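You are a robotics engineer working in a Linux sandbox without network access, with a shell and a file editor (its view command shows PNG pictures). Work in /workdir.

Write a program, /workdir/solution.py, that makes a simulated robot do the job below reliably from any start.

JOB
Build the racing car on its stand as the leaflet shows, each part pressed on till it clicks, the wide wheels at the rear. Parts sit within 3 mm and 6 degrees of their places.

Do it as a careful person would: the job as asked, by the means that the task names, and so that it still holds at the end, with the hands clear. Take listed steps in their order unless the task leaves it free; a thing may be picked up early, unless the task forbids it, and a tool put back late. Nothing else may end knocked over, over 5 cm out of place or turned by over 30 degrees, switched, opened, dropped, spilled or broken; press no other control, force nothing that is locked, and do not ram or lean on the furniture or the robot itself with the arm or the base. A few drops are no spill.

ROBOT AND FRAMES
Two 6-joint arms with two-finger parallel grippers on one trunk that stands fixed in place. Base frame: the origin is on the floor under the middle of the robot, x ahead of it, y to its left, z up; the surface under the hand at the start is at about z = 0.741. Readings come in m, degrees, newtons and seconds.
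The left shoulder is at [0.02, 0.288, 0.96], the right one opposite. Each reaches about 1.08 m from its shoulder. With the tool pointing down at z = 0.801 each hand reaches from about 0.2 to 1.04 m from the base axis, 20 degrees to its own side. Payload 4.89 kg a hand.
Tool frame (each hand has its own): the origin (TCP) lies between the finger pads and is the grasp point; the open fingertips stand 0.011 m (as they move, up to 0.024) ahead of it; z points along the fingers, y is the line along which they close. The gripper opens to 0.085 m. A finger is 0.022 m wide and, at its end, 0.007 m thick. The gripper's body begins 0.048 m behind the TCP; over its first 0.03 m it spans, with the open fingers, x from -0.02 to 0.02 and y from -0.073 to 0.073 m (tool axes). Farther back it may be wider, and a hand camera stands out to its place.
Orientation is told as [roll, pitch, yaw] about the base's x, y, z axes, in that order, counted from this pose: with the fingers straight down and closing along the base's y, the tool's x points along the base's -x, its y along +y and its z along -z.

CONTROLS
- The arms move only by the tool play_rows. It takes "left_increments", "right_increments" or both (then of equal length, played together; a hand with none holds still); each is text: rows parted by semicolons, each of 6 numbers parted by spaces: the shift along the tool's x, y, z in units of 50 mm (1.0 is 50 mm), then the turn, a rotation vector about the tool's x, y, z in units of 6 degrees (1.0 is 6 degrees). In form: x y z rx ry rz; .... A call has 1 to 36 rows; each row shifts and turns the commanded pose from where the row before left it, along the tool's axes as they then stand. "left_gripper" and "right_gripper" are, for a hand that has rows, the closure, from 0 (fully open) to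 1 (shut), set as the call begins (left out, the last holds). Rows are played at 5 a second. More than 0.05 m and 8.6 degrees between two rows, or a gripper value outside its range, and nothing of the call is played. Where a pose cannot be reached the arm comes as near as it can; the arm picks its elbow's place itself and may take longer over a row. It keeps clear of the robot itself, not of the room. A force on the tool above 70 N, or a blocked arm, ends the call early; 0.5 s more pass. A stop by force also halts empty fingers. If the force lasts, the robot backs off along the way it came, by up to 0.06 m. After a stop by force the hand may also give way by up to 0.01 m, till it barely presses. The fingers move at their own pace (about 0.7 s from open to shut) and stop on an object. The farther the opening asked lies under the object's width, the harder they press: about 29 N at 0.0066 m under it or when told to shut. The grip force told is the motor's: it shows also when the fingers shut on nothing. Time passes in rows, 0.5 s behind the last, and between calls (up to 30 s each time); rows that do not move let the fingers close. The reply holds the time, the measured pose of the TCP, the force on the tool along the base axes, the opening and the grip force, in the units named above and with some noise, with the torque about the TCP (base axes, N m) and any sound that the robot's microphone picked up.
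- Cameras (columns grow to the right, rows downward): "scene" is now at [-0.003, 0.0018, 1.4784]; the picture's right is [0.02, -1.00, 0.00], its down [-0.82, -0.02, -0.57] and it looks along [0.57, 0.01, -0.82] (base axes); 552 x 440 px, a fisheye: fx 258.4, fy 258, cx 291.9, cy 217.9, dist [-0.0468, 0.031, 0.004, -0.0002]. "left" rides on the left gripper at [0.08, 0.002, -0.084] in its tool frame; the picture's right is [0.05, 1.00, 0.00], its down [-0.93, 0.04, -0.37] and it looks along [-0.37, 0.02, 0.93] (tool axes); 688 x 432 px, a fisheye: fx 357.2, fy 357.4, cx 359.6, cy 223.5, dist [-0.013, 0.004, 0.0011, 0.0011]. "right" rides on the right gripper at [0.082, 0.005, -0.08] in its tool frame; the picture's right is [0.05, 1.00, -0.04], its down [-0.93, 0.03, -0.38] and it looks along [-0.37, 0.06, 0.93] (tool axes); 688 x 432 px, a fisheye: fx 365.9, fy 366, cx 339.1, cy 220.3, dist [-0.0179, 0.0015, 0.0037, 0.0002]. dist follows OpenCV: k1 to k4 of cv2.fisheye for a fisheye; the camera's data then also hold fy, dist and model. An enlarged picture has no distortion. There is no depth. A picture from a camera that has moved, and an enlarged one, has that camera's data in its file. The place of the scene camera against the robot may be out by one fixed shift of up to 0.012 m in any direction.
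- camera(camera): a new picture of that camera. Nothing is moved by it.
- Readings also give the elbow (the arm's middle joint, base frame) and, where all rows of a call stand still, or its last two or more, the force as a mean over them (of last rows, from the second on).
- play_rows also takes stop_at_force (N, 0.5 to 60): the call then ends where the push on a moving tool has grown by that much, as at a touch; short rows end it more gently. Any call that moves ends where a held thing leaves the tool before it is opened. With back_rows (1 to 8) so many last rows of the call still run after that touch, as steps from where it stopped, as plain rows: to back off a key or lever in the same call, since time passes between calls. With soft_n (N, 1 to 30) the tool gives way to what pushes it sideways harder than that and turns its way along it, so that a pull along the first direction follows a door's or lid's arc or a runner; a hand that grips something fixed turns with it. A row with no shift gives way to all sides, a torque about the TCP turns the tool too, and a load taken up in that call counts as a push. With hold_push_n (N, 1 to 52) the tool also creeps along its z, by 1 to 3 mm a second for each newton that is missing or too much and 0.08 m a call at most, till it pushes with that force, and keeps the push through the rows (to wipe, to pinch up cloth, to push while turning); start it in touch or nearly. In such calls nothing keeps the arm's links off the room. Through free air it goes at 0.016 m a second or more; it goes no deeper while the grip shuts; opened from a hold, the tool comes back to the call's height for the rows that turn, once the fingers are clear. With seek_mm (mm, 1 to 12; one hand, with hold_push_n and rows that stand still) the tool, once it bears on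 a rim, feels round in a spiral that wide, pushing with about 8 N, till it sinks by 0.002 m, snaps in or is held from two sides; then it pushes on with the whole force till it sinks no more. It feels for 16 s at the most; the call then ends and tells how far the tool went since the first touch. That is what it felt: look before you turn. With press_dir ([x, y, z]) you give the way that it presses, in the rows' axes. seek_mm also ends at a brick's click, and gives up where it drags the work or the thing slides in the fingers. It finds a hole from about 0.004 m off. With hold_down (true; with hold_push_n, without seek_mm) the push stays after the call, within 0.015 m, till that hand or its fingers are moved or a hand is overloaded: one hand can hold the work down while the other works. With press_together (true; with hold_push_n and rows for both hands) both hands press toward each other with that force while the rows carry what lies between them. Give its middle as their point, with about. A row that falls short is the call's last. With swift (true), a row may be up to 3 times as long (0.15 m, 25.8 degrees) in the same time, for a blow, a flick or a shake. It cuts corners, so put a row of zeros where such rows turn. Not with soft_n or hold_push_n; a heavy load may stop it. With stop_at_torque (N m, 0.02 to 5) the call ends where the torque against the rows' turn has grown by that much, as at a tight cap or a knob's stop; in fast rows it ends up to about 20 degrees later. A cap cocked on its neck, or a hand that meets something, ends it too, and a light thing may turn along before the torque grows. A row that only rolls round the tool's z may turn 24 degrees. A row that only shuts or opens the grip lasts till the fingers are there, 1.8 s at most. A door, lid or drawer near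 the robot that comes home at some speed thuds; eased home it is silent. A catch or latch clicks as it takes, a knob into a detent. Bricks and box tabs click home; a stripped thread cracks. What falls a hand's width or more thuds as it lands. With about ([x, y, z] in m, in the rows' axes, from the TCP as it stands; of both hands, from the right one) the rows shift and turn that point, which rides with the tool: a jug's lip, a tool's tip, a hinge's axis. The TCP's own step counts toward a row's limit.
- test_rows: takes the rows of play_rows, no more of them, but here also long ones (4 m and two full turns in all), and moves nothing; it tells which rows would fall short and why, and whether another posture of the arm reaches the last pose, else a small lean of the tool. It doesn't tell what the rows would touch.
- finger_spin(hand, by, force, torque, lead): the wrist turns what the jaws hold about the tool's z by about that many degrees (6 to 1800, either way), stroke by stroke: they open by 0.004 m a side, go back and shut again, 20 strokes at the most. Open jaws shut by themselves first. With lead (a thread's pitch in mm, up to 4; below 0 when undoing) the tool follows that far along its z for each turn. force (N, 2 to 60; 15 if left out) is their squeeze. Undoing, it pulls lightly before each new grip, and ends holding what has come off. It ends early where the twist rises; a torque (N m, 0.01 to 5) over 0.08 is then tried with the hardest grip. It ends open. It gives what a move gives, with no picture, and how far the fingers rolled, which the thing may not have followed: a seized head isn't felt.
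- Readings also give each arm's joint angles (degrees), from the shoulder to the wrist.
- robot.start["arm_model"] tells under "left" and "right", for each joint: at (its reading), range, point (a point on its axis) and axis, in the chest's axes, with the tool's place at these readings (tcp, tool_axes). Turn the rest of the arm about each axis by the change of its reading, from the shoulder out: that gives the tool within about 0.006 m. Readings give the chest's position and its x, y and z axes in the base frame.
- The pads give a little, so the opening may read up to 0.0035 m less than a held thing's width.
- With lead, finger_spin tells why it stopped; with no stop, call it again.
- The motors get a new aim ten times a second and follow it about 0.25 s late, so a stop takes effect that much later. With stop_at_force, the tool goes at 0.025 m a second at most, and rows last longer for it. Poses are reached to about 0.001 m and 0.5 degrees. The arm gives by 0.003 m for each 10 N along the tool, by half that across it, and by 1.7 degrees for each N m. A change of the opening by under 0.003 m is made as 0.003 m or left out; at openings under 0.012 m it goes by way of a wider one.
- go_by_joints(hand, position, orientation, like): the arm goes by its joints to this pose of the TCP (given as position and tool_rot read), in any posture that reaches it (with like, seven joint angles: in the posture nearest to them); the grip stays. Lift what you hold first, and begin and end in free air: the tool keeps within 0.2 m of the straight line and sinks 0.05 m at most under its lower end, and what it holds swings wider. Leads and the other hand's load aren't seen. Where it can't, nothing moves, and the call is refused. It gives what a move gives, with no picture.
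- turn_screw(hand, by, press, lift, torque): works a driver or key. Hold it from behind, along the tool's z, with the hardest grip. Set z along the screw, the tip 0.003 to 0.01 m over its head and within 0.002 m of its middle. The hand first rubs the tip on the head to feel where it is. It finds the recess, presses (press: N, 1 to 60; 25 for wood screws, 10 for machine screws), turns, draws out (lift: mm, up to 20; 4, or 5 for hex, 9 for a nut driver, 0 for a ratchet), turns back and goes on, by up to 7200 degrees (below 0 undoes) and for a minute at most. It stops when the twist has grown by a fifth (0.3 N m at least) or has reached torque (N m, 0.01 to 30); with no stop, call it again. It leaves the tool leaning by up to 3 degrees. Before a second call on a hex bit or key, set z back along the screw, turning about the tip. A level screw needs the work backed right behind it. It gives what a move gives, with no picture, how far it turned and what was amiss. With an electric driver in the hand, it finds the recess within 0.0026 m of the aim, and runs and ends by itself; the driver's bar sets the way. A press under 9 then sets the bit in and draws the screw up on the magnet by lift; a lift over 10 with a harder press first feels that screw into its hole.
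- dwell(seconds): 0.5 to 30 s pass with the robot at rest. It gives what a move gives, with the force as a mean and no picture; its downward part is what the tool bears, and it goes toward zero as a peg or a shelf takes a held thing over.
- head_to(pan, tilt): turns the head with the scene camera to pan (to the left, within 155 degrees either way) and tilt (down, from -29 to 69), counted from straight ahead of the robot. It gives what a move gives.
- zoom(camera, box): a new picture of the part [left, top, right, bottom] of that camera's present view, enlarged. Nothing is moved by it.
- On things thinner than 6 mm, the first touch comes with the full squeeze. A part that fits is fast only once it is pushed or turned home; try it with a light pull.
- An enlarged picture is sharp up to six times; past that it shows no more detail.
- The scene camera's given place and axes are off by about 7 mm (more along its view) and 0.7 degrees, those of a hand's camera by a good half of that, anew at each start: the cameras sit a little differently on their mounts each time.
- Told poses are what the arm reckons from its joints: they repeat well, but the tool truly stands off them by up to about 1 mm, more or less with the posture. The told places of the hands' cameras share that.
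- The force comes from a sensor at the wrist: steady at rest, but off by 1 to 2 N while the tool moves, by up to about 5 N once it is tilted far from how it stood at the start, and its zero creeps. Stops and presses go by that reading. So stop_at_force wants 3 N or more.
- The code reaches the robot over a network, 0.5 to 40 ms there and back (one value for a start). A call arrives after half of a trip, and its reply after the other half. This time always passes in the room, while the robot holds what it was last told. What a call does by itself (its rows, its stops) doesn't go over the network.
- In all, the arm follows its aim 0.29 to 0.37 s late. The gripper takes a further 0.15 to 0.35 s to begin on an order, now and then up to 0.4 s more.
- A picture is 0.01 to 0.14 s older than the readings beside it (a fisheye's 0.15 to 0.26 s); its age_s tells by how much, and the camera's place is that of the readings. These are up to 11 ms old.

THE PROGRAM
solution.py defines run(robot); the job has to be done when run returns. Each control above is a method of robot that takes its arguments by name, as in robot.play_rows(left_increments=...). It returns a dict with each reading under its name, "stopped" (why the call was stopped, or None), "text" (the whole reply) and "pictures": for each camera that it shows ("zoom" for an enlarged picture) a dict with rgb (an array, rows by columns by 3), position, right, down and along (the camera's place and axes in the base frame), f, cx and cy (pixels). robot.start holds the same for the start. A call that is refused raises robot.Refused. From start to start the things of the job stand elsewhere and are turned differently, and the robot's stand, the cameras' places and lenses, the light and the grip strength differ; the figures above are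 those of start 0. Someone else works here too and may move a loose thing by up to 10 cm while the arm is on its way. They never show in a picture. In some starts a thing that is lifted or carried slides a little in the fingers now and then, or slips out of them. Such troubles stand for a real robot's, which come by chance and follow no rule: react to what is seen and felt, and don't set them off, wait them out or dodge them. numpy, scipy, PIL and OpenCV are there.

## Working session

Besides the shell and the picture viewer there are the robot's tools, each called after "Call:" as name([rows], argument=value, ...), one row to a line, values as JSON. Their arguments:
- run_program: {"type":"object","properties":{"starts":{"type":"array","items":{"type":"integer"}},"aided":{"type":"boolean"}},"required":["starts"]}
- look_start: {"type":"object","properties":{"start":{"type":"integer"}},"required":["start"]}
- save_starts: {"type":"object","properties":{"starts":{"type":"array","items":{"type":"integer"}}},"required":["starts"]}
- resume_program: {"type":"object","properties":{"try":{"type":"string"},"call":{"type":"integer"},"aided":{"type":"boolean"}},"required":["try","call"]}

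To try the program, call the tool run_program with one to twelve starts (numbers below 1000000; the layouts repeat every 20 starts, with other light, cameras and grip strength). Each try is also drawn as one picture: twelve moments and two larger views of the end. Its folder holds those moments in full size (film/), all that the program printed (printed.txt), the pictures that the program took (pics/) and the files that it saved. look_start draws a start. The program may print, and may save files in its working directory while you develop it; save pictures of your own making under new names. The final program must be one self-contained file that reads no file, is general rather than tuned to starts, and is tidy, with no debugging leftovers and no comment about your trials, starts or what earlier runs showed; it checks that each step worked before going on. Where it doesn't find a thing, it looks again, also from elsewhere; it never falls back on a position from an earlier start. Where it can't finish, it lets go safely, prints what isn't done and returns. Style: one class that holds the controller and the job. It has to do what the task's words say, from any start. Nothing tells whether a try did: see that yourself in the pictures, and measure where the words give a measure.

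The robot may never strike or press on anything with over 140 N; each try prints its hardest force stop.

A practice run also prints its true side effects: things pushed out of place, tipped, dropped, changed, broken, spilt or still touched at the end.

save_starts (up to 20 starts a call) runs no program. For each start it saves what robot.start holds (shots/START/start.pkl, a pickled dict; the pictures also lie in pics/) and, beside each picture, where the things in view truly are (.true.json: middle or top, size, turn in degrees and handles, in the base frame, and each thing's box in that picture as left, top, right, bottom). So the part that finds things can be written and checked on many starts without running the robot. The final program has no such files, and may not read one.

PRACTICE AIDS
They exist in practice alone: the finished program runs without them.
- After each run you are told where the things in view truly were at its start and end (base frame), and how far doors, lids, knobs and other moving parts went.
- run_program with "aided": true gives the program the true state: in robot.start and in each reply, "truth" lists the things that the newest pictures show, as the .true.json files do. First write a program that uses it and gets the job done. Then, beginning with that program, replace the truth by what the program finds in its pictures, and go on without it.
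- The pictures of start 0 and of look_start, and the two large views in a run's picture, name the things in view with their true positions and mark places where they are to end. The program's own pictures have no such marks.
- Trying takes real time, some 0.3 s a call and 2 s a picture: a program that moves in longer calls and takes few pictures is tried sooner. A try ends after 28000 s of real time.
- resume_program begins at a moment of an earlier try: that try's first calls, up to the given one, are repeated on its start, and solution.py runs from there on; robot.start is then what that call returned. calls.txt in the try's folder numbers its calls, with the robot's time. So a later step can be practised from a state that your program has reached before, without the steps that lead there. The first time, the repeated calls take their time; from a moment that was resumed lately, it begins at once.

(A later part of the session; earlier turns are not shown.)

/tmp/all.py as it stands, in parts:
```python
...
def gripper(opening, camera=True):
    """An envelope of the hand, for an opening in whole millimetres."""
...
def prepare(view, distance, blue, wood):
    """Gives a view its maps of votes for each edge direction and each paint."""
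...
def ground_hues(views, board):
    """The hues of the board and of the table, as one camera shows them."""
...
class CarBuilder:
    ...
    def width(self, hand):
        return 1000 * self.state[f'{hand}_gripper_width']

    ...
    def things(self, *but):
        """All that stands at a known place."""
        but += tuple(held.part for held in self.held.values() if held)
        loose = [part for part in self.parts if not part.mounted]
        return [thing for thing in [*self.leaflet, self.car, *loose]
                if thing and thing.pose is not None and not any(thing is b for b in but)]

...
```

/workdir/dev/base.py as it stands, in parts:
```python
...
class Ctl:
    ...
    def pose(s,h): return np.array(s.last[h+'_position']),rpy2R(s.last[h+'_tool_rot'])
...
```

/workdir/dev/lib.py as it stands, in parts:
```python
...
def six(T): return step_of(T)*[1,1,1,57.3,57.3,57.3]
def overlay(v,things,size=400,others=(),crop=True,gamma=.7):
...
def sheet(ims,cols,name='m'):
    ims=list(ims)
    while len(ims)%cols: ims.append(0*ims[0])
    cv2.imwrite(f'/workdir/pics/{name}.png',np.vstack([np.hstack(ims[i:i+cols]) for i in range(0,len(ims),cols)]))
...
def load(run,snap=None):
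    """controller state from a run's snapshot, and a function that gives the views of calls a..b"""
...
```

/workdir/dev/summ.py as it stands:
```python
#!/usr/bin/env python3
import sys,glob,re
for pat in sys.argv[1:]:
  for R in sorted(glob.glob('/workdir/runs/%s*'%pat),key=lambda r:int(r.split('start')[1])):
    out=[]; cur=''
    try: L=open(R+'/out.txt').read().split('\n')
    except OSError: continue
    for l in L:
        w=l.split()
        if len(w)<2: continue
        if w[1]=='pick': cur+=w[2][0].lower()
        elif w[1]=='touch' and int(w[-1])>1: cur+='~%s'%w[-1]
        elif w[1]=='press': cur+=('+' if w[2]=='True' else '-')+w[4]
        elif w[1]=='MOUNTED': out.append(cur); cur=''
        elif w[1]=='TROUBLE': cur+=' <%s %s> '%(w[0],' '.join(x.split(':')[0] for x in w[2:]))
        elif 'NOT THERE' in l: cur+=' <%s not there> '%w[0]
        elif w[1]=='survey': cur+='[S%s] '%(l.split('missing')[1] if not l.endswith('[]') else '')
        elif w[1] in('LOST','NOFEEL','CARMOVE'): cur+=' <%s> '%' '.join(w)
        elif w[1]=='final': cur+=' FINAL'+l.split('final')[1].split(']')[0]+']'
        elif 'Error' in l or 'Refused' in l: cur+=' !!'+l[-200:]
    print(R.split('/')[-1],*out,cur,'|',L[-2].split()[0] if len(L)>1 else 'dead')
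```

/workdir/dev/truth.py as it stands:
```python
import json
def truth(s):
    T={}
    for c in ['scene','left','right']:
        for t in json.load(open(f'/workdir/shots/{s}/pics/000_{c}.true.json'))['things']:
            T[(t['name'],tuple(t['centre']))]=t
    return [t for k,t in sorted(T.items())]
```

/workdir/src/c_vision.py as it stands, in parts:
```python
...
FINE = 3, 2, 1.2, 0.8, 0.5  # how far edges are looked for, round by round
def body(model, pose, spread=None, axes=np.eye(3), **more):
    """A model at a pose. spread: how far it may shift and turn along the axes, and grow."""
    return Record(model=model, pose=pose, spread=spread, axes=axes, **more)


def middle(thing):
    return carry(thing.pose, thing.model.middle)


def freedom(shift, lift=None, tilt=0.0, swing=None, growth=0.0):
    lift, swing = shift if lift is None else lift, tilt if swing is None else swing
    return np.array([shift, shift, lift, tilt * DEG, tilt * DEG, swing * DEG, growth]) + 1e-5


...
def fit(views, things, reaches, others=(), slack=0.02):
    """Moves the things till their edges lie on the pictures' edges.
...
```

Call:
run_program(starts=[2,11,35,16,17,18,19,0], aided=true)

```text
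start 2: the program ran to its end; ended at 1513 s after 583 calls; force stops 0; side effects: none; picture: runs/025_start2/film.png
truly, at the start (base frame, m): racing car chassis middle [0.685, 0.014, 0.789], turned -171.0 degrees; copper radiator middle [0.73, 0.373, 0.766], turned -102.0 degrees; green nose cowl middle [0.719, 0.203, 0.774], turned -54.0 degrees; tan racing seat middle [0.62, 0.357, 0.782], turned 167.0 degrees; black dashboard middle [0.508, 0.284, 0.771], turned 17.0 degrees; silver roll hoop middle [0.618, 0.284, 0.792], turned 19.0 degrees; racing engine middle [0.808, -0.076, 0.777], turned -111.0 degrees; gold intake block middle [0.796, -0.231, 0.772], turned -133.0 degrees; grey gearbox middle [0.758, -0.338, 0.774], turned 47.0 degrees; yellow rear wing middle [0.935, -0.287, 0.776], turned 59.0 degrees; front racing wheel middle [0.559, 0.221, 0.785], turned 86.0 degrees; front racing wheel middle [0.562, 0.119, 0.785], turned 14.0 degrees; rear racing wheel middle [0.595, -0.09, 0.788], turned 100.0 degrees; rear racing wheel middle [0.604, -0.189, 0.788], turned 101.0 degrees
truly, at the end (base frame, m): racing car chassis middle [0.686, 0.016, 0.789], turned -171.0 degrees; copper radiator middle [0.798, 0.034, 0.803], turned -171.0 degrees; green nose cowl middle [0.78, 0.031, 0.81], turned -171.0 degrees; tan racing seat middle [0.674, 0.014, 0.818], turned -171.0 degrees; black dashboard middle [0.721, 0.021, 0.812], turned -171.0 degrees; silver roll hoop middle [0.643, 0.009, 0.828], turned 9.0 degrees; racing engine middle [0.611, 0.003, 0.813], turned -170.0 degrees; gold intake block middle [0.611, 0.003, 0.836], turned -171.0 degrees; grey gearbox middle [0.566, -0.004, 0.81], turned -171.0 degrees; yellow rear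 wing middle [0.559, -0.005, 0.84], turned -170.0 degrees; front racing wheel middle [0.778, -0.028, 0.802], turned 9.0 degrees; front racing wheel middle [0.759, 0.087, 0.802], turned -171.0 degrees; rear racing wheel middle [0.572, 0.06, 0.802], turned -171.0 degrees; rear racing wheel middle [0.592, -0.062, 0.802], turned 9.0 degrees; blue lead middle [0.38, 0.707, 0.786]
rear wheel: the hand fell short of its pose
The car is built.

start 11: the program ran to its end; ended at 1658 s after 666 calls; force stops 0; side effects: none; picture: runs/025_start11/film.png
truly, at the start (base frame, m): racing car chassis middle [0.706, -0.103, 0.789], turned 93.0 degrees; copper radiator middle [0.788, 0.198, 0.766], turned -52.0 degrees; green nose cowl middle [0.737, 0.097, 0.774], turned -113.0 degrees; tan racing seat middle [0.882, 0.172, 0.782], turned -138.0 degrees; black dashboard middle [0.556, 0.083, 0.766], turned 174.0 degrees; silver roll hoop middle [0.703, 0.173, 0.792], turned 66.0 degrees; racing engine middle [0.82, -0.283, 0.778], turned 62.0 degrees; gold intake block middle [0.704, -0.475, 0.772], turned -27.0 degrees; grey gearbox middle [0.824, -0.511, 0.774], turned 132.0 degrees; yellow rear wing middle [0.68, -0.285, 0.777], turned 104.0 degrees; front racing wheel middle [0.62, 0.089, 0.785], turned -103.0 degrees; front racing wheel middle [0.619, -0.013, 0.785], turned 89.0 degrees; rear racing wheel middle [0.583, -0.216, 0.788], turned -92.0 degrees; rear racing wheel middle [0.572, -0.315, 0.788], turned 84.0 degrees
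truly, at the end (base frame, m): racing car chassis middle [0.707, -0.102, 0.789], turned 93.0 degrees; copper radiator middle [0.713, -0.214, 0.803], turned -87.0 degrees; green nose cowl middle [0.712, -0.197, 0.81], turned 93.0 degrees; tan racing seat middle [0.706, -0.091, 0.817], turned 92.0 degrees; black dashboard middle [0.709, -0.137, 0.812], turned 93.0 degrees; silver roll hoop middle [0.705, -0.06, 0.827], turned -87.0 degrees; racing engine middle [0.703, -0.028, 0.813], turned 93.0 degrees; gold intake block middle [0.703, -0.028, 0.835], turned 93.0 degrees; grey gearbox middle [0.701, 0.017, 0.81], turned 93.0 degrees; yellow rear wing middle [0.701, 0.024, 0.839], turned 93.0 degrees; front racing wheel middle [0.654, -0.188, 0.802], turned -87.0 degrees; front racing wheel middle [0.769, -0.182, 0.802], turned 93.0 degrees; rear racing wheel middle [0.763, 0.004, 0.802], turned 93.0 degrees; rear racing wheel middle [0.641, -0.002, 0.802], turned -87.0 degrees
The car is built.

start 35: the program ran to its end; ended at 1458 s after 615 calls; force stops 0; side effects: none; picture: runs/025_start35/film.png
truly, at the start (base frame, m): racing car chassis middle [0.809, -0.026, 0.781], turned -89.0 degrees; copper radiator middle [0.899, 0.213, 0.759], turned 174.0 degrees; green nose cowl middle [0.986, 0.257, 0.765], turned -61.0 degrees; tan racing seat middle [0.889, 0.344, 0.774], turned 89.0 degrees; black dashboard middle [0.666, 0.044, 0.764], turned -161.0 degrees; silver roll hoop middle [0.733, 0.282, 0.784], turned 76.0 degrees; racing engine middle [0.923, -0.142, 0.77], turned -12.0 degrees; gold intake block middle [0.78, -0.243, 0.765], turned 163.0 degrees; grey gearbox middle [0.764, -0.385, 0.767], turned 59.0 degrees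; yellow rear wing middle [0.908, -0.339, 0.769], turned -16.0 degrees; front racing wheel middle [0.669, 0.191, 0.777], turned 94.0 degrees; front racing wheel middle [0.679, 0.091, 0.777], turned -23.0 degrees; rear racing wheel middle [0.669, -0.123, 0.78], turned 88.0 degrees; rear racing wheel middle [0.658, -0.225, 0.78], turned 97.0 degrees
truly, at the end (base frame, m): racing car chassis middle [0.808, -0.025, 0.781], turned -89.0 degrees; copper radiator middle [0.807, 0.085, 0.795], turned -89.0 degrees; green nose cowl middle [0.807, 0.068, 0.802], turned -89.0 degrees; tan racing seat middle [0.808, -0.036, 0.809], turned -89.0 degrees; black dashboard middle [0.807, 0.009, 0.804], turned -89.0 degrees; silver roll hoop middle [0.808, -0.067, 0.819], turned -90.0 degrees; racing engine middle [0.809, -0.099, 0.805], turned 91.0 degrees; gold intake block middle [0.809, -0.099, 0.827], turned -90.0 degrees; grey gearbox middle [0.809, -0.143, 0.802], turned -89.0 degrees; yellow rear wing middle [0.809, -0.149, 0.831], turned -89.0 degrees; front racing wheel middle [0.864, 0.057, 0.794], turned 91.0 degrees; front racing wheel middle [0.75, 0.056, 0.794], turned -89.0 degrees; rear racing wheel middle [0.749, -0.127, 0.794], turned -89.0 degrees; rear racing wheel middle [0.869, -0.126, 0.794], turned 91.0 degrees
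The car is built.

start 16: the program ran to its end; ended at 1822 s after 774 calls; force stops 0; side effects: none; picture: runs/025_start16/film.png
truly, at the start (base frame, m): racing car chassis middle [0.812, 0.054, 0.784], turned -90.0 degrees; copper radiator middle [0.805, 0.473, 0.762], turned 60.0 degrees; green nose cowl middle [0.779, 0.238, 0.77], turned 16.0 degrees; tan racing seat middle [0.743, 0.364, 0.777], turned 88.0 degrees; black dashboard middle [0.657, 0.435, 0.767], turned 27.0 degrees; silver roll hoop middle [0.677, 0.367, 0.787], turned 79.0 degrees; racing engine middle [0.945, 0.038, 0.773], turned 35.0 degrees; gold intake block middle [0.964, -0.113, 0.768], turned 21.0 degrees; grey gearbox middle [0.848, -0.132, 0.77], turned -32.0 degrees; yellow rear wing middle [0.827, -0.215, 0.772], turned -98.0 degrees; front racing wheel middle [0.616, 0.291, 0.78], turned -171.0 degrees; front racing wheel middle [0.636, 0.197, 0.78], turned 97.0 degrees; rear racing wheel middle [0.682, -0.01, 0.783], turned 101.0 degrees; rear racing wheel middle [0.702, -0.109, 0.783], turned -71.0 degrees; blue project board middle [0.782, 0.118, 0.755], turned -79.0 degrees
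truly, at the end (base frame, m): racing car chassis middle [0.813, 0.051, 0.784], turned -91.0 degrees; copper radiator middle [0.814, 0.158, 0.797], turned 89.0 degrees; green nose cowl middle [0.814, 0.141, 0.804], turned -91.0 degrees; tan racing seat middle [0.813, 0.04, 0.811], turned -92.0 degrees; black dashboard middle [0.813, 0.084, 0.806], turned -91.0 degrees; silver roll hoop middle [0.812, 0.01, 0.82], turned -91.0 degrees; racing engine middle [0.812, -0.021, 0.807], turned 89.0 degrees; gold intake block middle [0.812, -0.021, 0.828], turned -92.0 degrees; grey gearbox middle [0.811, -0.064, 0.804], turned -91.0 degrees; yellow rear wing middle [0.811, -0.07, 0.832], turned -93.0 degrees; front racing wheel middle [0.869, 0.129, 0.796], turned 89.0 degrees; front racing wheel middle [0.759, 0.13, 0.796], turned -91.0 degrees; rear racing wheel middle [0.753, -0.047, 0.796], turned -91.0 degrees; rear racing wheel middle [0.87, -0.049, 0.796], turned 89.0 degrees
radiator: it slipped out of the fingers
rear wheel: it did not click
The car is built.

start 17: the program ran to its end; ended at 1494 s after 614 calls; force stops 0; side effects: none; picture: runs/025_start17/film.png
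truly, at the start (base frame, m): racing car chassis middle [0.772, 0.029, 0.771], turned -83.0 degrees; copper radiator middle [0.718, 0.277, 0.749], turned -130.0 degrees; green nose cowl middle [0.89, 0.301, 0.757], turned -155.0 degrees; tan racing seat middle [0.713, 0.342, 0.764], turned -92.0 degrees; black dashboard middle [0.598, 0.249, 0.754], turned 112.0 degrees; silver roll hoop middle [0.668, 0.287, 0.774], turned 122.0 degrees; racing engine middle [0.924, -0.114, 0.76], turned -122.0 degrees; gold intake block middle [0.859, -0.234, 0.755], turned -81.0 degrees; grey gearbox middle [0.929, -0.319, 0.757], turned -27.0 degrees; yellow rear wing middle [0.804, -0.3, 0.759], turned -64.0 degrees; front racing wheel middle [0.614, 0.193, 0.767], turned 102.0 degrees; front racing wheel middle [0.625, 0.092, 0.767], turned 107.0 degrees; rear racing wheel middle [0.673, -0.115, 0.77], turned 102.0 degrees; rear racing wheel middle [0.694, -0.215, 0.77], turned 102.0 degrees; blue project board middle [0.77, 0.013, 0.742], turned -78.0 degrees
truly, at the end (base frame, m): racing car chassis middle [0.772, 0.029, 0.771], turned -82.0 degrees; copper radiator middle [0.758, 0.136, 0.785], turned 98.0 degrees; green nose cowl middle [0.76, 0.119, 0.791], turned -82.0 degrees; tan racing seat middle [0.774, 0.019, 0.798], turned -82.0 degrees; black dashboard middle [0.768, 0.063, 0.793], turned -83.0 degrees; silver roll hoop middle [0.778, -0.011, 0.808], turned 98.0 degrees; racing engine middle [0.782, -0.042, 0.794], turned -83.0 degrees; gold intake block middle [0.782, -0.042, 0.815], turned 97.0 degrees; grey gearbox middle [0.788, -0.085, 0.791], turned -83.0 degrees; yellow rear wing middle [0.788, -0.091, 0.819], turned -82.0 degrees; front racing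 wheel middle [0.816, 0.115, 0.783], turned 98.0 degrees; front racing wheel middle [0.707, 0.101, 0.783], turned -82.0 degrees; rear racing wheel middle [0.727, -0.077, 0.783], turned -82.0 degrees; rear racing wheel middle [0.843, -0.061, 0.783], turned 98.0 degrees; blue lead middle [0.432, 0.703, 0.77]
wing: it slipped out of the fingers
The car is built.

start 18: the program ran to its end; ended at 937 s after 396 calls; force stops 0; side effects: none; picture: runs/025_start18/film.png
truly, at the start (base frame, m): racing car chassis middle [0.758, -0.149, 0.782], turned -107.0 degrees; copper radiator middle [0.803, 0.096, 0.76], turned -50.0 degrees; green nose cowl middle [1.016, 0.076, 0.764], turned 163.0 degrees; tan racing seat middle [0.931, 0.186, 0.775], turned 176.0 degrees; black dashboard middle [0.821, 0.2, 0.764], turned -109.0 degrees; silver roll hoop middle [0.783, 0.146, 0.785], turned -111.0 degrees; racing engine middle [0.817, -0.352, 0.771], turned -110.0 degrees; gold intake block middle [0.674, -0.39, 0.766], turned 56.0 degrees; grey gearbox middle [0.863, -0.475, 0.764], turned -167.0 degrees; yellow rear wing middle [0.768, -0.528, 0.77], turned 66.0 degrees; front racing wheel middle [0.697, 0.075, 0.778], turned 79.0 degrees; front racing wheel middle [0.67, -0.024, 0.778], turned 70.0 degrees; rear racing wheel middle [0.6, -0.229, 0.781], turned 75.0 degrees; rear racing wheel middle [0.575, -0.327, 0.781], turned 69.0 degrees; blue project board middle [0.755, -0.158, 0.752], turned -105.0 degrees
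truly, at the end (base frame, m): racing car chassis middle [0.758, -0.149, 0.782], turned -108.0 degrees; copper radiator middle [0.792, -0.044, 0.796], turned 72.0 degrees; green nose cowl middle [1.016, 0.076, 0.764], turned 163.0 degrees; tan racing seat middle [0.755, -0.16, 0.81], turned -107.0 degrees; black dashboard middle [0.769, -0.116, 0.805], turned -108.0 degrees; silver roll hoop middle [0.745, -0.189, 0.82], turned 71.0 degrees; racing engine middle [0.736, -0.22, 0.806], turned -108.0 degrees; gold intake block middle [0.656, -0.378, 0.765], turned 56.0 degrees; grey gearbox middle [0.863, -0.475, 0.764], turned -167.0 degrees; yellow rear wing middle [0.768, -0.528, 0.77], turned 66.0 degrees; front racing wheel middle [0.697, 0.075, 0.778], turned 79.0 degrees; front racing wheel middle [0.67, -0.024, 0.778], turned 70.0 degrees; rear racing wheel middle [0.6, -0.229, 0.781], turned 75.0 degrees; rear racing wheel middle [0.575, -0.327, 0.781], turned 69.0 degrees
intake: it slipped out of the fingers
intake: it is no longer where it lay
intake: it is no longer where it lay
intake: it is no longer where it lay
intake: it is no longer where it lay
exception

start 19: the program ran to its end; ended at 1538 s after 651 calls; force stops 0; side effects: none; picture: runs/025_start19/film.png
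truly, at the start (base frame, m): racing car chassis middle [0.781, -0.103, 0.777], turned -100.0 degrees; copper radiator middle [0.887, 0.232, 0.755], turned 115.0 degrees; green nose cowl middle [0.854, 0.141, 0.763], turned 83.0 degrees; tan racing seat middle [0.824, 0.239, 0.771], turned 154.0 degrees; black dashboard middle [0.728, 0.291, 0.76], turned 40.0 degrees; silver roll hoop middle [0.748, 0.171, 0.78], turned 73.0 degrees; racing engine middle [0.887, -0.082, 0.766], turned 150.0 degrees; gold intake block middle [0.906, -0.454, 0.75], turned -102.0 degrees; grey gearbox middle [0.755, -0.28, 0.763], turned 3.0 degrees; yellow rear wing middle [0.74, -0.513, 0.765], turned -47.0 degrees; front racing wheel middle [0.688, 0.109, 0.773], turned 80.0 degrees; front racing wheel middle [0.672, 0.012, 0.773], turned -33.0 degrees; rear racing wheel middle [0.634, -0.191, 0.776], turned 80.0 degrees; rear racing wheel middle [0.625, -0.29, 0.776], turned 80.0 degrees
truly, at the end (base frame, m): racing car chassis middle [0.78, -0.113, 0.777], turned -101.0 degrees; copper radiator middle [0.8, -0.006, 0.791], turned 79.0 degrees; green nose cowl middle [0.797, -0.023, 0.797], turned -101.0 degrees; tan racing seat middle [0.778, -0.124, 0.805], turned -100.0 degrees; black dashboard middle [0.786, -0.08, 0.8], turned -101.0 degrees; silver roll hoop middle [0.772, -0.154, 0.815], turned -101.0 degrees; racing engine middle [0.767, -0.185, 0.801], turned -101.0 degrees; gold intake block middle [0.767, -0.185, 0.822], turned -101.0 degrees; grey gearbox middle [0.758, -0.228, 0.797], turned -101.0 degrees; yellow rear wing middle [0.757, -0.234, 0.826], turned -101.0 degrees; front racing wheel middle [0.85, -0.044, 0.79], turned 79.0 degrees; front racing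 wheel middle [0.74, -0.024, 0.79], turned -101.0 degrees; rear racing wheel middle [0.703, -0.201, 0.79], turned -101.0 degrees; rear racing wheel middle [0.82, -0.223, 0.79], turned 79.0 degrees
dashboard: it slipped out of the fingers
The car is built.

start 0: the program ran to its end; ended at 1420 s after 596 calls; force stops 0; side effects: none; picture: runs/025_start0/film.png
truly, at the start (base frame, m): racing car chassis middle [0.76, -0.008, 0.78], turned -111.0 degrees; copper radiator middle [0.755, 0.157, 0.758], turned -70.0 degrees; green nose cowl middle [0.918, 0.237, 0.766], turned -92.0 degrees; tan racing seat middle [0.838, 0.307, 0.773], turned -155.0 degrees; black dashboard middle [0.566, 0.197, 0.751], turned -129.0 degrees; silver roll hoop middle [0.704, 0.258, 0.783], turned 52.0 degrees; racing engine middle [0.846, -0.246, 0.769], turned 172.0 degrees; gold intake block middle [0.725, -0.272, 0.764], turned -121.0 degrees; grey gearbox middle [0.804, -0.383, 0.766], turned 155.0 degrees; yellow rear wing middle [0.732, -0.374, 0.768], turned -42.0 degrees; front racing wheel middle [0.642, 0.179, 0.776], turned 96.0 degrees; front racing wheel middle [0.641, 0.069, 0.776], turned 161.0 degrees; rear racing wheel middle [0.629, -0.139, 0.778], turned 97.0 degrees; rear racing wheel middle [0.608, -0.24, 0.778], turned 85.0 degrees; blue project board middle [0.75, -0.038, 0.751], turned -94.0 degrees
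truly, at the end (base frame, m): racing car chassis middle [0.761, -0.011, 0.78], turned -111.0 degrees; copper radiator middle [0.8, 0.088, 0.793], turned -112.0 degrees; green nose cowl middle [0.794, 0.073, 0.799], turned -112.0 degrees; tan racing seat middle [0.757, -0.021, 0.807], turned -112.0 degrees; black dashboard middle [0.773, 0.02, 0.802], turned -112.0 degrees; silver roll hoop middle [0.746, -0.048, 0.816], turned -112.0 degrees; racing engine middle [0.735, -0.077, 0.802], turned -111.0 degrees; gold intake block middle [0.735, -0.077, 0.823], turned -111.0 degrees; grey gearbox middle [0.719, -0.116, 0.799], turned -112.0 degrees; yellow rear wing middle [0.717, -0.122, 0.827], turned -112.0 degrees; front racing wheel middle [0.84, 0.042, 0.792], turned 69.0 degrees; front racing wheel middle [0.739, 0.082, 0.792], turned -111.0 degrees; rear racing wheel middle [0.671, -0.08, 0.792], turned -111.0 degrees; rear racing wheel middle [0.779, -0.123, 0.792], turned 69.0 degrees
The car is built.
```

```bash
cd /workdir; python3 dev/summ.py 025; grep -n "intake\|TROUBLE" runs/025_start18/out.txt | cut -c1-190; ls runs/025_start18/*intake*; grep -B6 -A3 TROUBLE runs/025_start2/out.txt | cut -c1-190; grep -B12 -A10 "did not click" runs/025_start16/out.txt | cut -c1-170
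```

```text
025_start0 [S] rr+33 s-34+27 dd+10 e+14 h+20 i+41 g+15 ww+2 n-27+44 r+13 f+14 r+19 f+12  FINAL [] | #595
025_start2 [S] rr~2+18 s+40 dd+45 e+28 h+27 i+28 g+30 ww+28 n+15 r <#403 pick pick go travel settle the hand fell short of its pose> r+20 f+25 r+31 f+32  FINAL [] | #582
025_start11 [S] rrr+54 s+41 dddd+39 e+41 h+3 i+26 g+3 ww+27  <#440 not there> n+45 fr+18 f+11 r+13 f+14  FINAL [] | #665
025_start16 [S] rr <#81 put_down go travel check_hold it slipped out of the fingers> r+32 s-59+49 dd+22 e+2 h+38 i+13 g+20 ww~3-62+21 n~2+33 r-45-38 <#550 push_home it did not click> +53 f~2+42 r~4-38+47 f~2+41  FINAL [] | #773
025_start17 [S] rrr+15 s+14 dd+13 e+3 h+21 i+1 g+44 ww <#350 mount <genexpr> line_up line_up come_over go travel check_hold it slipped out of the fingers> w+14 n-21+46 r+19 f~4+17 r+20 f+21  FINAL [] | #613
025_start18 [S] rrr+45 s+20 dd+0 e+17 h+1 i <#282 mount <genexpr> line_up line_up come_over go travel check_hold it slipped out of the fingers> i <#297 pick pick it is no longer where it lay> [S] i <#334 pick pick it is no longer where it lay> i <#345 pick pick it is no longer where it lay> [S] i <#382 pick pick it is no longer where it lay> i <#393 pick pick it is no longer where it lay>  !!#396 build_in:2267 build_in:2127 advance:2256 ValueError('enough') | #396
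025_start19 [S] rrr+2 s+22 ddd <#204 mount <genexpr> line_up line_up come_over go travel check_hold it slipped out of the fingers> d+14 e+45 h+48 i+21 g+47 ww+20 n+19 r+45 f~2+45 r+43 f+49  FINAL [] | #650
025_start35 [S] rr+28 s+37 ddd+14 e+39 h+33 i+1 g+28 ww~5+21 nn+3 r+32 f+26 r+37 f+38  FINAL [] | #614
75:#274 inspect intake [ 674. -390.  766.] up [0. 0. 1.] moved 1.2 1 [ 0.1 -0.1  0. ] m0.79
76:#274 pick intake right w22.0+14 tip [-1.   0.   9.2] z [ 0.  0. -1.] x [1. 0. 0.] slant 0 0
78:#282 TROUBLE mount:1979 <genexpr>:1979 line_up:2244 line_up:1916 come_over:1898 go:1369 travel:1345 check_hold:1246 it slipped out of the fingers
80:#294 inspect intake [ 656. -378.  765.] up [0. 1. 0.] moved 0.7 1 [ 0.   0.1 -0.4] m0.69
81:#294 pick intake right w38.6+14 tip [ 0.  -1.2 14.2] z [ 0.    0.71 -0.71] x [0.  0.7 0.7] slant 45 45
82:#297 TROUBLE pick:2230 pick:1833 it is no longer where it lay
85:#331 inspect intake [ 656. -378.  766.] up [0. 1. 0.] moved 1.7 1 [ 0.1  0.1 -0.7] m0.67
86:#331 pick intake right w38.6+8 tip [ 0.  -1.6 11.7] z [ 0.    0.71 -0.71] x [0.  0.7 0.7] slant 45 45
87:#334 TROUBLE pick:2230 pick:1833 it is no longer where it lay
89:#342 inspect intake [ 656. -378.  766.] up [0. 1. 0.] moved 0.2 0 [-0.   0.1 -0.6] m0.68
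90:#342 pick intake right w38.6+8 tip [ 0.  -1.6 11.7] z [ 0.    0.71 -0.71] x [0.  0.7 0.7] slant 45 45
91:#345 TROUBLE pick:2230 pick:1833 it is no longer where it lay
94:#379 inspect intake [ 656. -378.  765.] up [0. 1. 0.] moved 1.0 1 [ 0.1 -0.  -0.4] m0.68
95:#379 pick intake right w38.6+8 tip [ 0.   3.3 12. ] z [ 0.   -0.71 -0.71] x [ 0.  -0.7  0.7] slant 45 45
96:#382 TROUBLE pick:2230 pick:1833 it is no longer where it lay
98:#390 inspect intake [ 656. -378.  766.] up [0. 1. 0.] moved 0.2 0 [ 0.   0.1 -0.6] m0.68
99:#390 pick intake right w38.6+8 tip [ 0.  -1.6 11.7] z [ 0.    0.71 -0.71] x [0.  0.7 0.7] slant 45 45
100:#393 TROUBLE pick:2230 pick:1833 it is no longer where it lay
runs/025_start18/v0274_in_intake.jpg
runs/025_start18/v0294_in_intake.jpg
runs/025_start18/v0331_in_intake.jpg
runs/025_start18/v0342_in_intake.jpg
runs/025_start18/v0379_in_intake.jpg
runs/025_start18/v0390_in_intake.jpg
#385   press True peak 15 steps 2 sunk 0.8 after [ 0.6 -0.3  0.2]
#385 MOUNTED nose
#385 snap t961 cpu131
#395   car [-1.22  1.25  0.35  0.08] m0.47 len1110
#395 inspect rear wheel [595. -91. 787.] up [1. 0. 0.] moved 2.0 0 [-0.3  1.2  0.7] m0.84
#395 pick rear wheel left w55.6+8 tip [-0.7 -0.2 10.2] z [-0.93 -0.25 -0.26] x [-0.2 -0.1  1. ] slant 33 21
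#403 TROUBLE pick:2230 pick:1828 go:1369 travel:1349 settle:1238 the hand fell short of its pose
#403 snap t1030 cpu157
#410   car [ 0.7   0.62 -0.13 -0.35] m0.54 len1137
#410 inspect rear wheel [595. -91. 787.] up [1. 0. 0.] moved 0.4 0 [-0.1  1.2  1. ] m0.91
#499   sight [ 0.52  0.24  0.47  0.17  0.   -0.11] m [0.66 0.66 0.31 0.29 0.39]
#499   car [0. 0. 0. 0.] m0.47 len135
#503   car [-0.17 -0.23 -0.15  0.07] m0.50 len1718
#506   sight [-0.13 -0.03 -0.12  0.16  0.01 -0.05] m [0.68 0.68 0.69 0.3  0.35]
#506   car [0. 0. 0. 0.] m0.69 len58
#508   touch at [ 0.    0.27  1.05 -0.3   0.2  -0.32] tries 1
#515   press False peak 45 steps 6 sunk -0.4 after [-6.1  1.   0.5]
#528   car [1.63 0.02 0.08 0.09] m0.47 len2328
#528 inspect rear wheel [753. -50. 795.] up [1. 0. 0.] moved 1.8 0 [0.1 1.1 1.2] m0.86
#532   car [0. 0. 0. 0.] m0.55 len122
#538   car [-0.68  0.17 -0.21  0.03] m0.50 len1723
#548   press False peak 38 steps 5 sunk -0.8 after [-9.1  0.6  2.6]
#550 TROUBLE push_home:2016 it did not click
#550 snap t1278 cpu116
#561   car [ 0.18  0.05 -0.1  -0.11] m0.50 len2293
#561 inspect rear wheel [753. -50. 795.] up [1. 0. 0.] moved 0.1 0 [0.1 1.2 1.2] m0.85
#565   car [0. 0. 0. 0.] m0.56 len130
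#570   car [-0.68  0.14 -1.04  0.14] m0.48 len1769
#582   press True peak 53 steps 7 sunk -1.0 after [-9.2  1.3  3. ]
#584 MOUNTED rear wheel
#584 snap t1358 cpu119
#593 inspect front wheel [636. 197. 779.] up [1. 0. 0.] moved 1.1 170 [-0.1  0.2  1.3] m0.93
#593 pick front wheel right w46.8+14 tip [-9.8  2.6  0. ] z [-0.97  0.26  0.  ] x [0. 0. 1.] slant 0 15
```

```bash
cd /workdir && cat src/c_vision.py; cat > dev/t_tmp.py <<'EOF'
from lib import *
ims=[]
for n in (297,334,382):
    d,views=load('025_start18',n)
    p=[q for q in d.parts if q.name=='intake'][0]
    v=views(n)[0]; v.screens=[body(gripper(round(d.width('right')),camera=False),v.tool)]
    prepare(v,norm(v.pose[:3,3]-middle(p)),*d.ground_hues['right'])
    seen=body(p.model,p.pose,freedom(3,.1,.3,5)); fit([v],[seen],FINE,d.things(p))
    print(n,seen.match,seen.length,six(inv(p.pose)@seen.pose))
    ims+=[cv2.resize(v.rgb[::-1,::-1,::-1],(400,400)),overlay(v,[body(p.model,p.pose)],400,crop=False)]
sheet(ims[::2]+ims[1::2],3)
EOF
cd dev; python3 t_tmp.py
```

```text
# ---------------------------------------------------------------- pictures

def camera_pose(picture):
    left, _, right = np.linalg.svd(np.array([picture[k] for k in ('right', 'down', 'along')]).T)
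    return frame(1000 * np.array(picture['position']), left @ right)


def view_of(picture, correction=np.eye(4)):
    """An enlarged picture with the pose of the camera that took it."""
    rgb = np.asarray(picture['rgb'])
    return Record(pose=camera_pose(picture) @ correction, focal=picture['f'], rgb=rgb,
                  centre=np.array([picture['cx'], picture['cy']]),
                  size=np.array(rgb.shape[1::-1]), screens=[], blurs={})


def project(view, points):
    """The pixels of points that are given in the camera's frame."""
    return view.centre + view.focal * points[..., :2] / np.maximum(points[..., 2:], 1.0)


def within(view, pixels, border=3):
    return ((pixels > border) & (pixels < view.size - 1 - border)).all(-1)


def blurred(view, level):
    """The picture smoothed, on a scale that makes dark and light edges count alike."""
    return cv2.GaussianBlur(16 * np.sqrt(view.rgb.astype(np.float32) + 8), (0, 0), 0.9 * level)


def level_of(sigma):
    return 2 ** round(np.log2(max(sigma / 0.9, 1)))


def tones(view, sigma, pixels):
    """The smoothed picture's values at these pixels."""
    level = level_of(sigma)
    if level not in view.blurs:
        view.blurs[level] = (200 * blurred(view, level)[::level, ::level]).astype(np.uint16)
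    return sample(view.blurs[level], pixels / level).astype(np.float32) / 200


def sample(image, pixels):
    return cv2.remap(image, pixels.astype(np.float32), None, cv2.INTER_LINEAR,
                     borderMode=cv2.BORDER_REPLICATE)


def grid(pose, half, pitch):
    """Points that cover a rectangle in the pose's x-y plane."""
    xs, ys = [pitch * np.arange(-round(h / pitch), round(h / pitch) + 1) for h in half]
    return carry(pose, np.stack(np.broadcast_arrays(xs[None], ys[:, None], 0.0), -1))


def rectified(view, points):
    """What the view shows at a grid's points, and which of them lie in the picture."""
    seen = carry(inv(view.pose), points)
    pitch = norm(points[0, 1] - points[0, 0]) * view.focal / max(np.median(seen[..., 2]), 100)
    pixels = project(view, seen)
    return tones(view, 0.5 * pitch, pixels), within(view, pixels)


def hues(values):
    """Blue against red, green against both, and brightness, as logarithms."""
    mix = np.array([[-1, 0, 1], [-0.5, 1, -0.5], [1 / 3] * 3], np.float32)
    return 2 * np.log(values / 256) @ mix.T


def board_outline(points, blueness):
    """The blue rectangle that is most like the board: its pose and half sizes."""
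    pitch = norm(points[0, 1] - points[0, 0])
    best, found = 0.45, None
    for level in np.linspace(*np.percentile(blueness, [30, 97]), 14):
        mask = cv2.morphologyEx((blueness > level).astype(np.uint8), cv2.MORPH_OPEN, np.ones((3, 3)))
        for patch in cv2.findContours(mask, cv2.RETR_LIST, cv2.CHAIN_APPROX_SIMPLE)[0]:
            area = cv2.contourArea(patch) * pitch ** 2
            if area > np.prod(BOARD):
                corners = sample(points, cv2.boxPoints(cv2.minAreaRect(patch))[None])[0]
                sides = sorted(corners[[0, 2]] - corners[1], key=norm)
                half = norm(sides, axis=1) / 2
                likeness = area / (4 * half.prod()) - abs(np.log(half / BOARD)).sum()
                if likeness > best:
                    away = unit(np.cross(sides[1] * np.sign(sides[1][1]), Z))
                    axes = np.array([away, np.cross(Z, away), Z]).T
                    best, found = likeness, Record(pose=frame(corners.mean(0), axes), half=half)
    return found


# ---------------------------------------------------------------- matching edges

FINE = 3, 2, 1.2, 0.8, 0.5  # how far edges are looked for, round by round


def body(model, pose, spread=None, axes=np.eye(3), **more):
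    """A model at a pose. spread: how far it may shift and turn along the axes, and grow."""
    return Record(model=model, pose=pose, spread=spread, axes=axes, **more)


def middle(thing):
    return carry(thing.pose, thing.model.middle)


def freedom(shift, lift=None, tilt=0.0, swing=None, growth=0.0):
    lift, swing = shift if lift is None else lift, tilt if swing is None else swing
    return np.array([shift, shift, lift, tilt * DEG, tilt * DEG, swing * DEG, growth]) + 1e-5


def in_sight(view, thing, points, owner, others):
    """Which points of a thing's model lie in the picture with nothing before them."""
    places, eye = carry(thing.pose, points), view.pose[:3, 3]
    clear = within(view, project(view, carry(inv(view.pose), places)))
    way = unit(middle(thing) - eye)
    for other in [thing, *view.screens, *(o for o in others if o is not thing)]:
        rows = np.flatnonzero(clear)
        near = norm(np.cross(middle(other) - eye, way)) < other.model.radius + thing.model.radius
        if near and len(rows):
            back = inv(other.pose)
            clear[rows] = ~hidden(other.model, carry(back, places[rows]), carry(back, eye),
                                  owner[rows] if other is thing else None)
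    return clear


def visible_edges(view, thing, others):
    rows, points, weight = contour(thing.model, carry(inv(thing.pose), view.pose[:3, 3]))
    clear = in_sight(view, thing, points, thing.model.owner[rows], others)
    return points[clear], thing.model.tangent[rows[clear]], weight[clear]


def edge_offsets(view, pose, edges, reach):
    """How far the picture's edges lie beside the model's, and how strong they are."""
    points, tangents, weight = edges
    relative = inv(view.pose) @ pose
    seen = carry(relative, points)
    pixels = project(view, seen)
    along = unit(project(view, carry(relative, points + 0.1 * tangents)) - pixels)
    normal = along[:, ::-1] * [-1, 1]
    zoom = view.focal / seen[:, 2].mean()
    step = max(0.7, reach * zoom / 5)
    offsets = step * np.arange(-10, 11)
    lines = pixels[:, None] + offsets[:, None] * normal[:, None]
    aside = max(1, zoom / 2) * along[:, None]
    profile = sum(tones(view, 0.6 * step, lines + k * aside) for k in (-1, 0, 1))
    slope = norm(profile[:, 2:] - profile[:, :-2], axis=2) * max(0.6, 1.3 / step) / 3
    before, peak, after, offsets = slope[:, :-2], slope[:, 1:-1], slope[:, 2:], offsets[2:-2]
    merit = (((peak >= before) & (peak > after)) * peak / (peak + 12)
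             * np.exp(-0.5 * (offsets / max(reach * zoom, 2)) ** 2))
    best = np.arange(len(merit)), merit.argmax(1)
    before, peak, after = before[best], peak[best], after[best]
    fraction = np.clip(0.5 * (before - after) / (before - 2 * peak + after - 1e-6), -1, 1)
    offset = (offsets[best[1]] + step * fraction) * seen[:, 2] / view.focal
    trust = ((merit[best] > 0) * peak ** 2 / (peak ** 2 + 64)
             / (1 + (offset / max(0.15, 0.4 * reach, 0.5 / zoom)) ** 2))
    ways = np.c_[normal, -(normal * seen[:, :2]).sum(1) / seen[:, 2]] @ view.pose[:3, :3].T
    return Record(offset=offset, weight=weight * trust, ways=ways, normal=normal,
                  places=carry(pose, points), length=weight.sum())


def fit(views, things, reaches, others=(), slack=0.02):
    """Moves the things till their edges lie on the pictures' edges.

    slack is how far each picture may be out. Each thing gets the length of its
    edges in sight, and as its match the share of them that was found.
    """
    first = 7 * len(things)
    prior = np.diag(np.r_[np.zeros(first), np.repeat(np.ones(len(views)) / slack, 2) ** 2])
    for k, thing in enumerate(things):
        axes = block_diag(thing.axes, thing.axes, 1) / thing.spread
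        prior[7 * k:7 * k + 7, 7 * k:7 * k + 7] = axes @ axes.T
    moved, edges = np.zeros(len(prior)), {}
    for count, reach in enumerate(np.repeat(reaches, 2)):
        normal, pull = prior.copy(), -prior @ moved
        for k, thing in enumerate(things):
            thing.length = found = 0.0
            for j, view in enumerate(views):
                if count % 4 == 0:
                    edges[k, j] = visible_edges(view, thing, [*things, *others])
                if len(edges[k, j][0]) > 4:
                    columns = np.r_[7 * k:7 * k + 7, first + 2 * j, first + 2 * j + 1]
                    pose = frame(view.pose[:3, :2] @ moved[columns[7:]]) @ thing.pose
                    got = edge_offsets(view, pose, edges[k, j], reach)
                    arms = got.places - middle(thing)
                    rows = np.c_[got.ways, np.cross(arms, got.ways), (arms * got.ways).sum(1),
                                 got.normal]
                    weight = got.weight / max(0.5, reach) ** 2
                    normal[np.ix_(columns, columns)] += rows.T @ (rows * weight[:, None])
                    pull[columns] += rows.T @ (weight * got.offset)
                    thing.length += got.length
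                    found += got.weight.sum()
            thing.match = found / (thing.length + 10)
        change = np.linalg.solve(normal, pull)
        moved += change
        for thing, step in zip(things, change[:first].reshape(-1, 7)):
            pivot = frame(middle(thing))
            grown = frame(axes=(1 + step[6] * (thing.spread[6] > 1e-4)) * np.eye(3))
            thing.pose = pivot @ nudge(step) @ grown @ inv(pivot) @ thing.pose


def mount_error(view, tool):
    """How a hand's camera sits off its told place, from a view of the open fingers."""
    model, trials = shape(fingers(OPEN + 0.15), spacing=1.0), []
    for shift in sorted(product(range(-3, 4), repeat=3), key=norm):
        start = frame(view.pose[:3, :3] @ np.multiply(shift, [4, 4, 7])) @ tool
        trials.append(body(model, start, freedom(10, tilt=0.01)))
        fit([view], trials[-1:], [5, 3, 2, 1])
        trials[-1].spread = freedom(10, tilt=0.5)
        fit([view], trials[-1:], [1, 0.6, 0.4, 0.3])
        if sum(trial.match > 0.65 for trial in trials) == 3:
            break
    best = max(trials, key=lambda trial: trial.match)
    return inv(view.pose) @ tool @ inv(best.pose) @ view.pose, best.match
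297 0.0 0.0 [ 0.  0.  0.  0. -0.  0.]
334 0.0 0.0 [-0.  0.  0.  0. -0.  0.]
382 0.0 0.0 [-0.  0. -0.  0. -0.  0.]
```

View /workdir/pics/m.png

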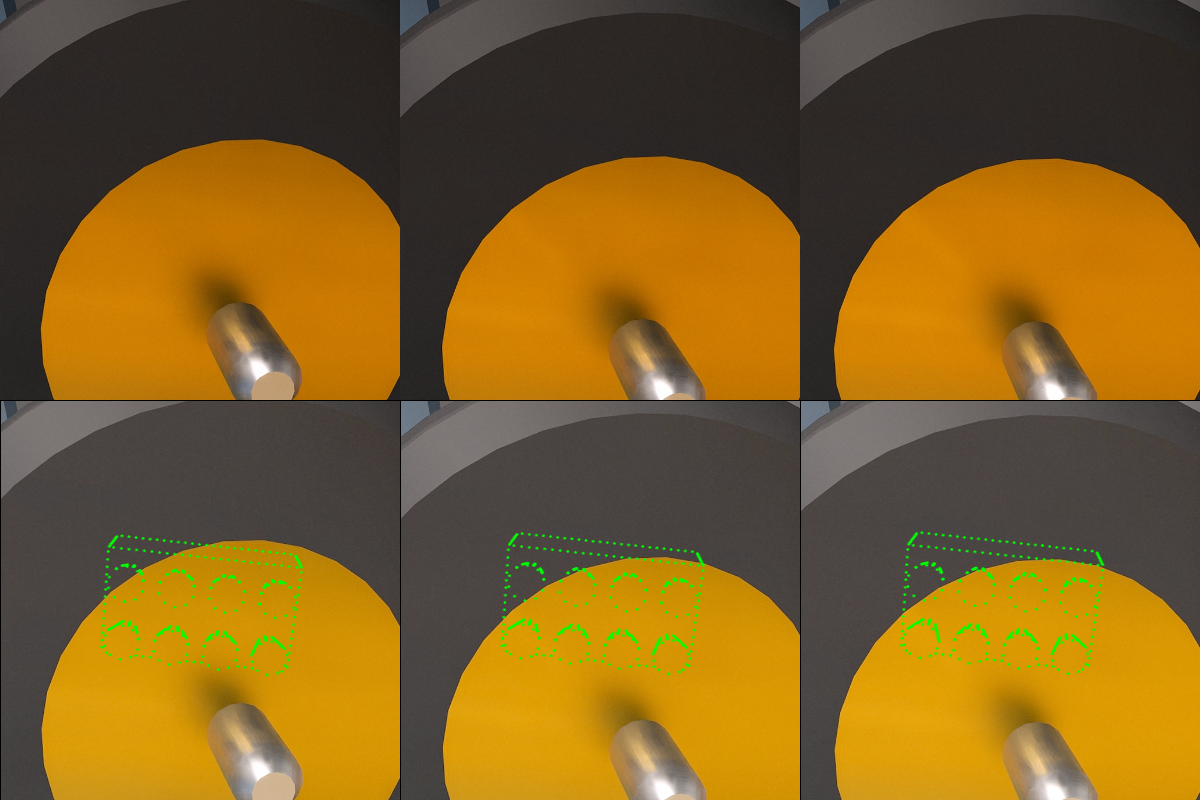

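```bash
cd /workdir && dev/lg 025_start2 396 404 200; sed -n '/#410 inspect/,+2p' runs/025_start2/out.txt | cut -c1-160; dev/lg 025_start16 508 516 230;  dev/lg 025_start16 542 548 230; dev/lg 025_start16 574 582 230
```

```text
396 n=24 r p[401.3 -380.9 1060. ] r[0.3 0.1 0.2] F[1.2 0.4 -0.2] w85.1 g0 
397 n=32 left_g=0.25 l p[621.4 -96.6 902.6] r[-30.2 -9.9 -158.6] F[-0.9 0.2 1.6] w63.8 g0 
398 n=9 sf=8 l p[621.3 -96.4 902.7] r[-30.2 -9.9 -159.1] F[-0.9 0.1 1.9] w63.8 g0 
399 n=9 sf=8 l p[621.1 -97.5 902.1] r[-29.9 -10.5 -159.7] F[-0.8 -0.5 1. ] w63.8 g0 
400 n=9 sf=8 l p[621.1 -97.5 901.9] r[-29.9 -10.5 -159.7] F[-0.9 -0.3 1. ] w63.8 g0 
401 n=9 sf=8 l p[621. -98.5 902. ] r[-29.8 -10.5 -160.2] F[-1.5 -0.2 1.5] w63.8 g0 
402 n=8 sf=8 l p[621. -98.5 901.9] r[-29.9 -10.5 -160.2] F[-1.3 -0.2 1.4] w63.8 g0 
403 n=8 sf=8 l p[621.2 -99.5 900.6] r[-29.7 -10.7 -160.5] F[-0.9 0.8 1.2] w63.8 g0 
## TROUBLE pick:2230 pick:1828 go:1369 travel:1349 settle:1238 the hand fell short of its pose
## snap t1030 cpu157
404 n=31 l p[401.1 380.9 1060. ] r[-0.1 0.1 -0.4] F[0.3 -0.6 0. ] w63.8 g0 
#410 inspect rear wheel [595. -91. 787.] up [1. 0. 0.] moved 0.4 0 [-0.1  1.2  1. ] m0.91
#410 pick rear wheel left w55.6+14 tip [ 1.8 -0.5 12.6] z [-0.84  0.22 -0.5 ] x [ 0.5 -0.1 -0.9] slant 33 33
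#425   held w54.0 fix [-0.95 -1.72  0.24  0.1  -0.18  0.04] match 0.78
508 n=29 sf=6 l p[743.7 -47.9 807. ] r[-0.3 0.3 -0.3] F[-1.1 -0.3 -0.1] w52.1 g93 stopped in row 19 (left hand): force 
## touch at [0. 0.27 1.05 -0.3 0.2 -0.32] tries 1
509 n=5 n=5 l p[743.9 -48.2 807.1] r[-0.2 0.6 -0.1] F[-15.3 3. 2.3] w52.1 g92 r p[877.1 -59.8 809. ] r[40.1 5.5 4.9] F[9.6 1. 2.4] w0.0 g84 
510 n=4 n=4 l p[743.8 -48.4 807.2] r[-0.2 0.8 -0.2] F[-22. 1.4 1.6] w52.1 g93 r p[876.8 -60.3 809.2] r[40.1 5. 4.5] F[20.1 1.9 2.5] w0.0 g84 
511 n=3 n=3 l p[743.8 -48.4 807.2] r[-0.2 0.9 -0.2] F[-24.3 2.1 2.2] w52.1 g93 r p[876.7 -60.3 809.2] r[40.1 4.9 4.5] F[20.8 0.7 2.6] w0.0 g85 
512 n=4 n=4 l p[743.8 -48.7 807.2] r[-0.2 1.2 -0.3] F[-33.4 1.2 3.7] w52.1 g93 r p[876. -60.6 810.3] r[40. 4.4 4.2] F[29. 0.6 2.2] w0.0 g85 
513 n=4 n=4 l p[743.5 -48.8 807.1] r[-0.1 1.2 -0.4] F[-37.3 1.6 2.7] w52.1 g93 r p[875.3 -61. 811.2] r[40. 4.1 4.1] F[35.1 2. -3.6] w0.0 g85 
514 n=4 n=4 l p[744.1 -48.9 807.3] r[-0.1 1.6 -0.4] F[-44.8 3.6 5.5] w52.1 g93 r p[875.3 -61. 810.9] r[40. 3.8 4. ] F[40.7 1.4 -2.8] w0.0 g85 
515 n=9 n=9 l p[743.3 -49.1 806.8] r[-0.2 0.4 -0.2] F[-6.1 1. 0.5] w52.1 g92 r p[876.5 -61.2 809.9] r[40.1 5.7 5. ] F[5.9 0.8 0.2] w0.0 g85 
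## press False peak 45 steps 6 sunk -0.4 after [-6.1 1. 0.5]
516 n=4 r p[881.6 -61.1 810.1] r[40.2 6. 5.3] F[-1.7 0.1 2. ] w0.0 g75 
542 n=30 sf=6 l p[723.3 -50.3 813.4] r[0.1 -7.9 0.3] F[-2.7 -0.3 0.5] w0.0 g84 stopped in row 13 (left hand): force 
543 n=5 n=5 l p[723.9 -50.4 812.9] r[0.1 -7. 0.2] F[-15.8 -0.8 2.7] w0.0 g85 r p[877.4 -61.5 810.3] r[40.3 5.2 4.7] F[10.7 2.1 1.8] w0.0 g84 
544 n=3 n=3 l p[724. -50.6 812.9] r[0.3 -6.8 0.2] F[-19.4 1.9 2. ] w0.0 g84 r p[877.1 -61.5 810.6] r[40.3 5. 4.6] F[16. 0.6 2.1] w0.0 g84 
545 n=4 n=4 l p[723.5 -50.3 812.1] r[0.3 -6.3 0.1] F[-28.4 1.4 2.4] w0.0 g84 r p[876.4 -61.6 811.4] r[40.3 4.6 4.4] F[21.2 1.7 1.7] w0.0 g85 
546 n=4 n=4 l p[723.6 -50.6 811.4] r[0.4 -5.9 0.1] F[-34.1 1.4 1.4] w0.0 g84 r p[875.9 -61.5 812.8] r[40.3 4.3 4.2] F[29.4 4.1 1.9] w0.0 g85 
547 n=3 n=3 l p[723.8 -50.6 811.2] r[0.3 -5.6 0. ] F[-38.1 -0.2 1.8] w0.0 g84 r p[875.7 -61.5 812.9] r[40.3 4. 4.1] F[32.7 2.9 2.4] w0.0 g84 
548 n=9 n=9 l p[722.5 -50.5 811.1] r[0.2 -7.5 0.3] F[-9.1 0.6 2.6] w0.0 g85 r p[877. -61.4 812. ] r[40.3 5.6 5. ] F[4.1 1.3 0.9] w0.0 g85 
## press False peak 38 steps 5 sunk -0.8 after [-9.1 0.6 2.6]
574 n=30 sf=6 l p[723.6 -51.2 813.6] r[0.2 -8. -0.3] F[-3.7 0.5 0.3] w0.0 g84 stopped in row 14 (left hand): force 
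575 n=5 n=5 l p[723.9 -51.4 812.9] r[0.3 -7.2 -0.3] F[-16.2 1.8 2.2] w0.0 g84 r p[877.8 -61. 809.4] r[40.2 5.8 4.7] F[12.3 2.1 2.1] w0.0 g85 
576 n=4 n=4 l p[723.7 -51.3 812.6] r[0.3 -6.8 -0.4] F[-22.6 0.8 1.4] w0.0 g84 r p[877.4 -61.1 810.1] r[40.3 5.4 4.5] F[17.5 3. 1.8] w0.0 g85 
577 n=4 n=4 l p[724. -51.4 812.2] r[0.3 -6.6 -0.4] F[-27.7 1.4 2.5] w0.0 g85 r p[877.1 -61.1 810.5] r[40.3 5.2 4.4] F[22.4 2.3 0.9] w0.0 g85 
578 n=4 n=4 l p[723.5 -51.4 811. ] r[0.4 -6.1 -0.4] F[-33.1 2. 1.3] w0.0 g85 r p[876.1 -60.8 812.6] r[40.3 4.8 4.2] F[29.4 3.3 2.1] w0.0 g85 
579 n=4 n=4 l p[723.8 -51.8 810.4] r[0.4 -5.7 -0.5] F[-40.5 0.7 0.9] w0.0 g85 r p[875.5 -60.8 813.8] r[40.4 4.4 4. ] F[36.6 3.1 2.5] w0.0 g85 
580 n=3 n=3 l p[723.7 -51.8 810. ] r[0.4 -5.6 -0.5] F[-45. 1.6 1.2] w0.0 g84 r p[875.3 -60.6 814.6] r[40.3 4.1 3.9] F[41.2 4.3 2.4] w0.0 g85 
581 n=4 n=4 l p[723.9 -51.7 809.8] r[0.4 -5.5 -0.5] F[-52.7 3.2 2.4] w0.0 g85 r p[874.3 -60.3 815.7] r[40.4 3.7 3.6] F[49.5 6.2 4.6] w0.0 g84 ['heard: snap']
582 n=11 n=11 l p[722.6 -51.6 809. ] r[0. -7.8 0.1] F[-9.2 1.3 3. ] w0.0 g85 r p[875.6 -60.1 815.6] r[40.3 6.2 5. ] F[3. 2.9 1.7] w0.0 g76 
## press True peak 53 steps 7 sunk -1.0 after [-9.2 1.3 3. ]
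```

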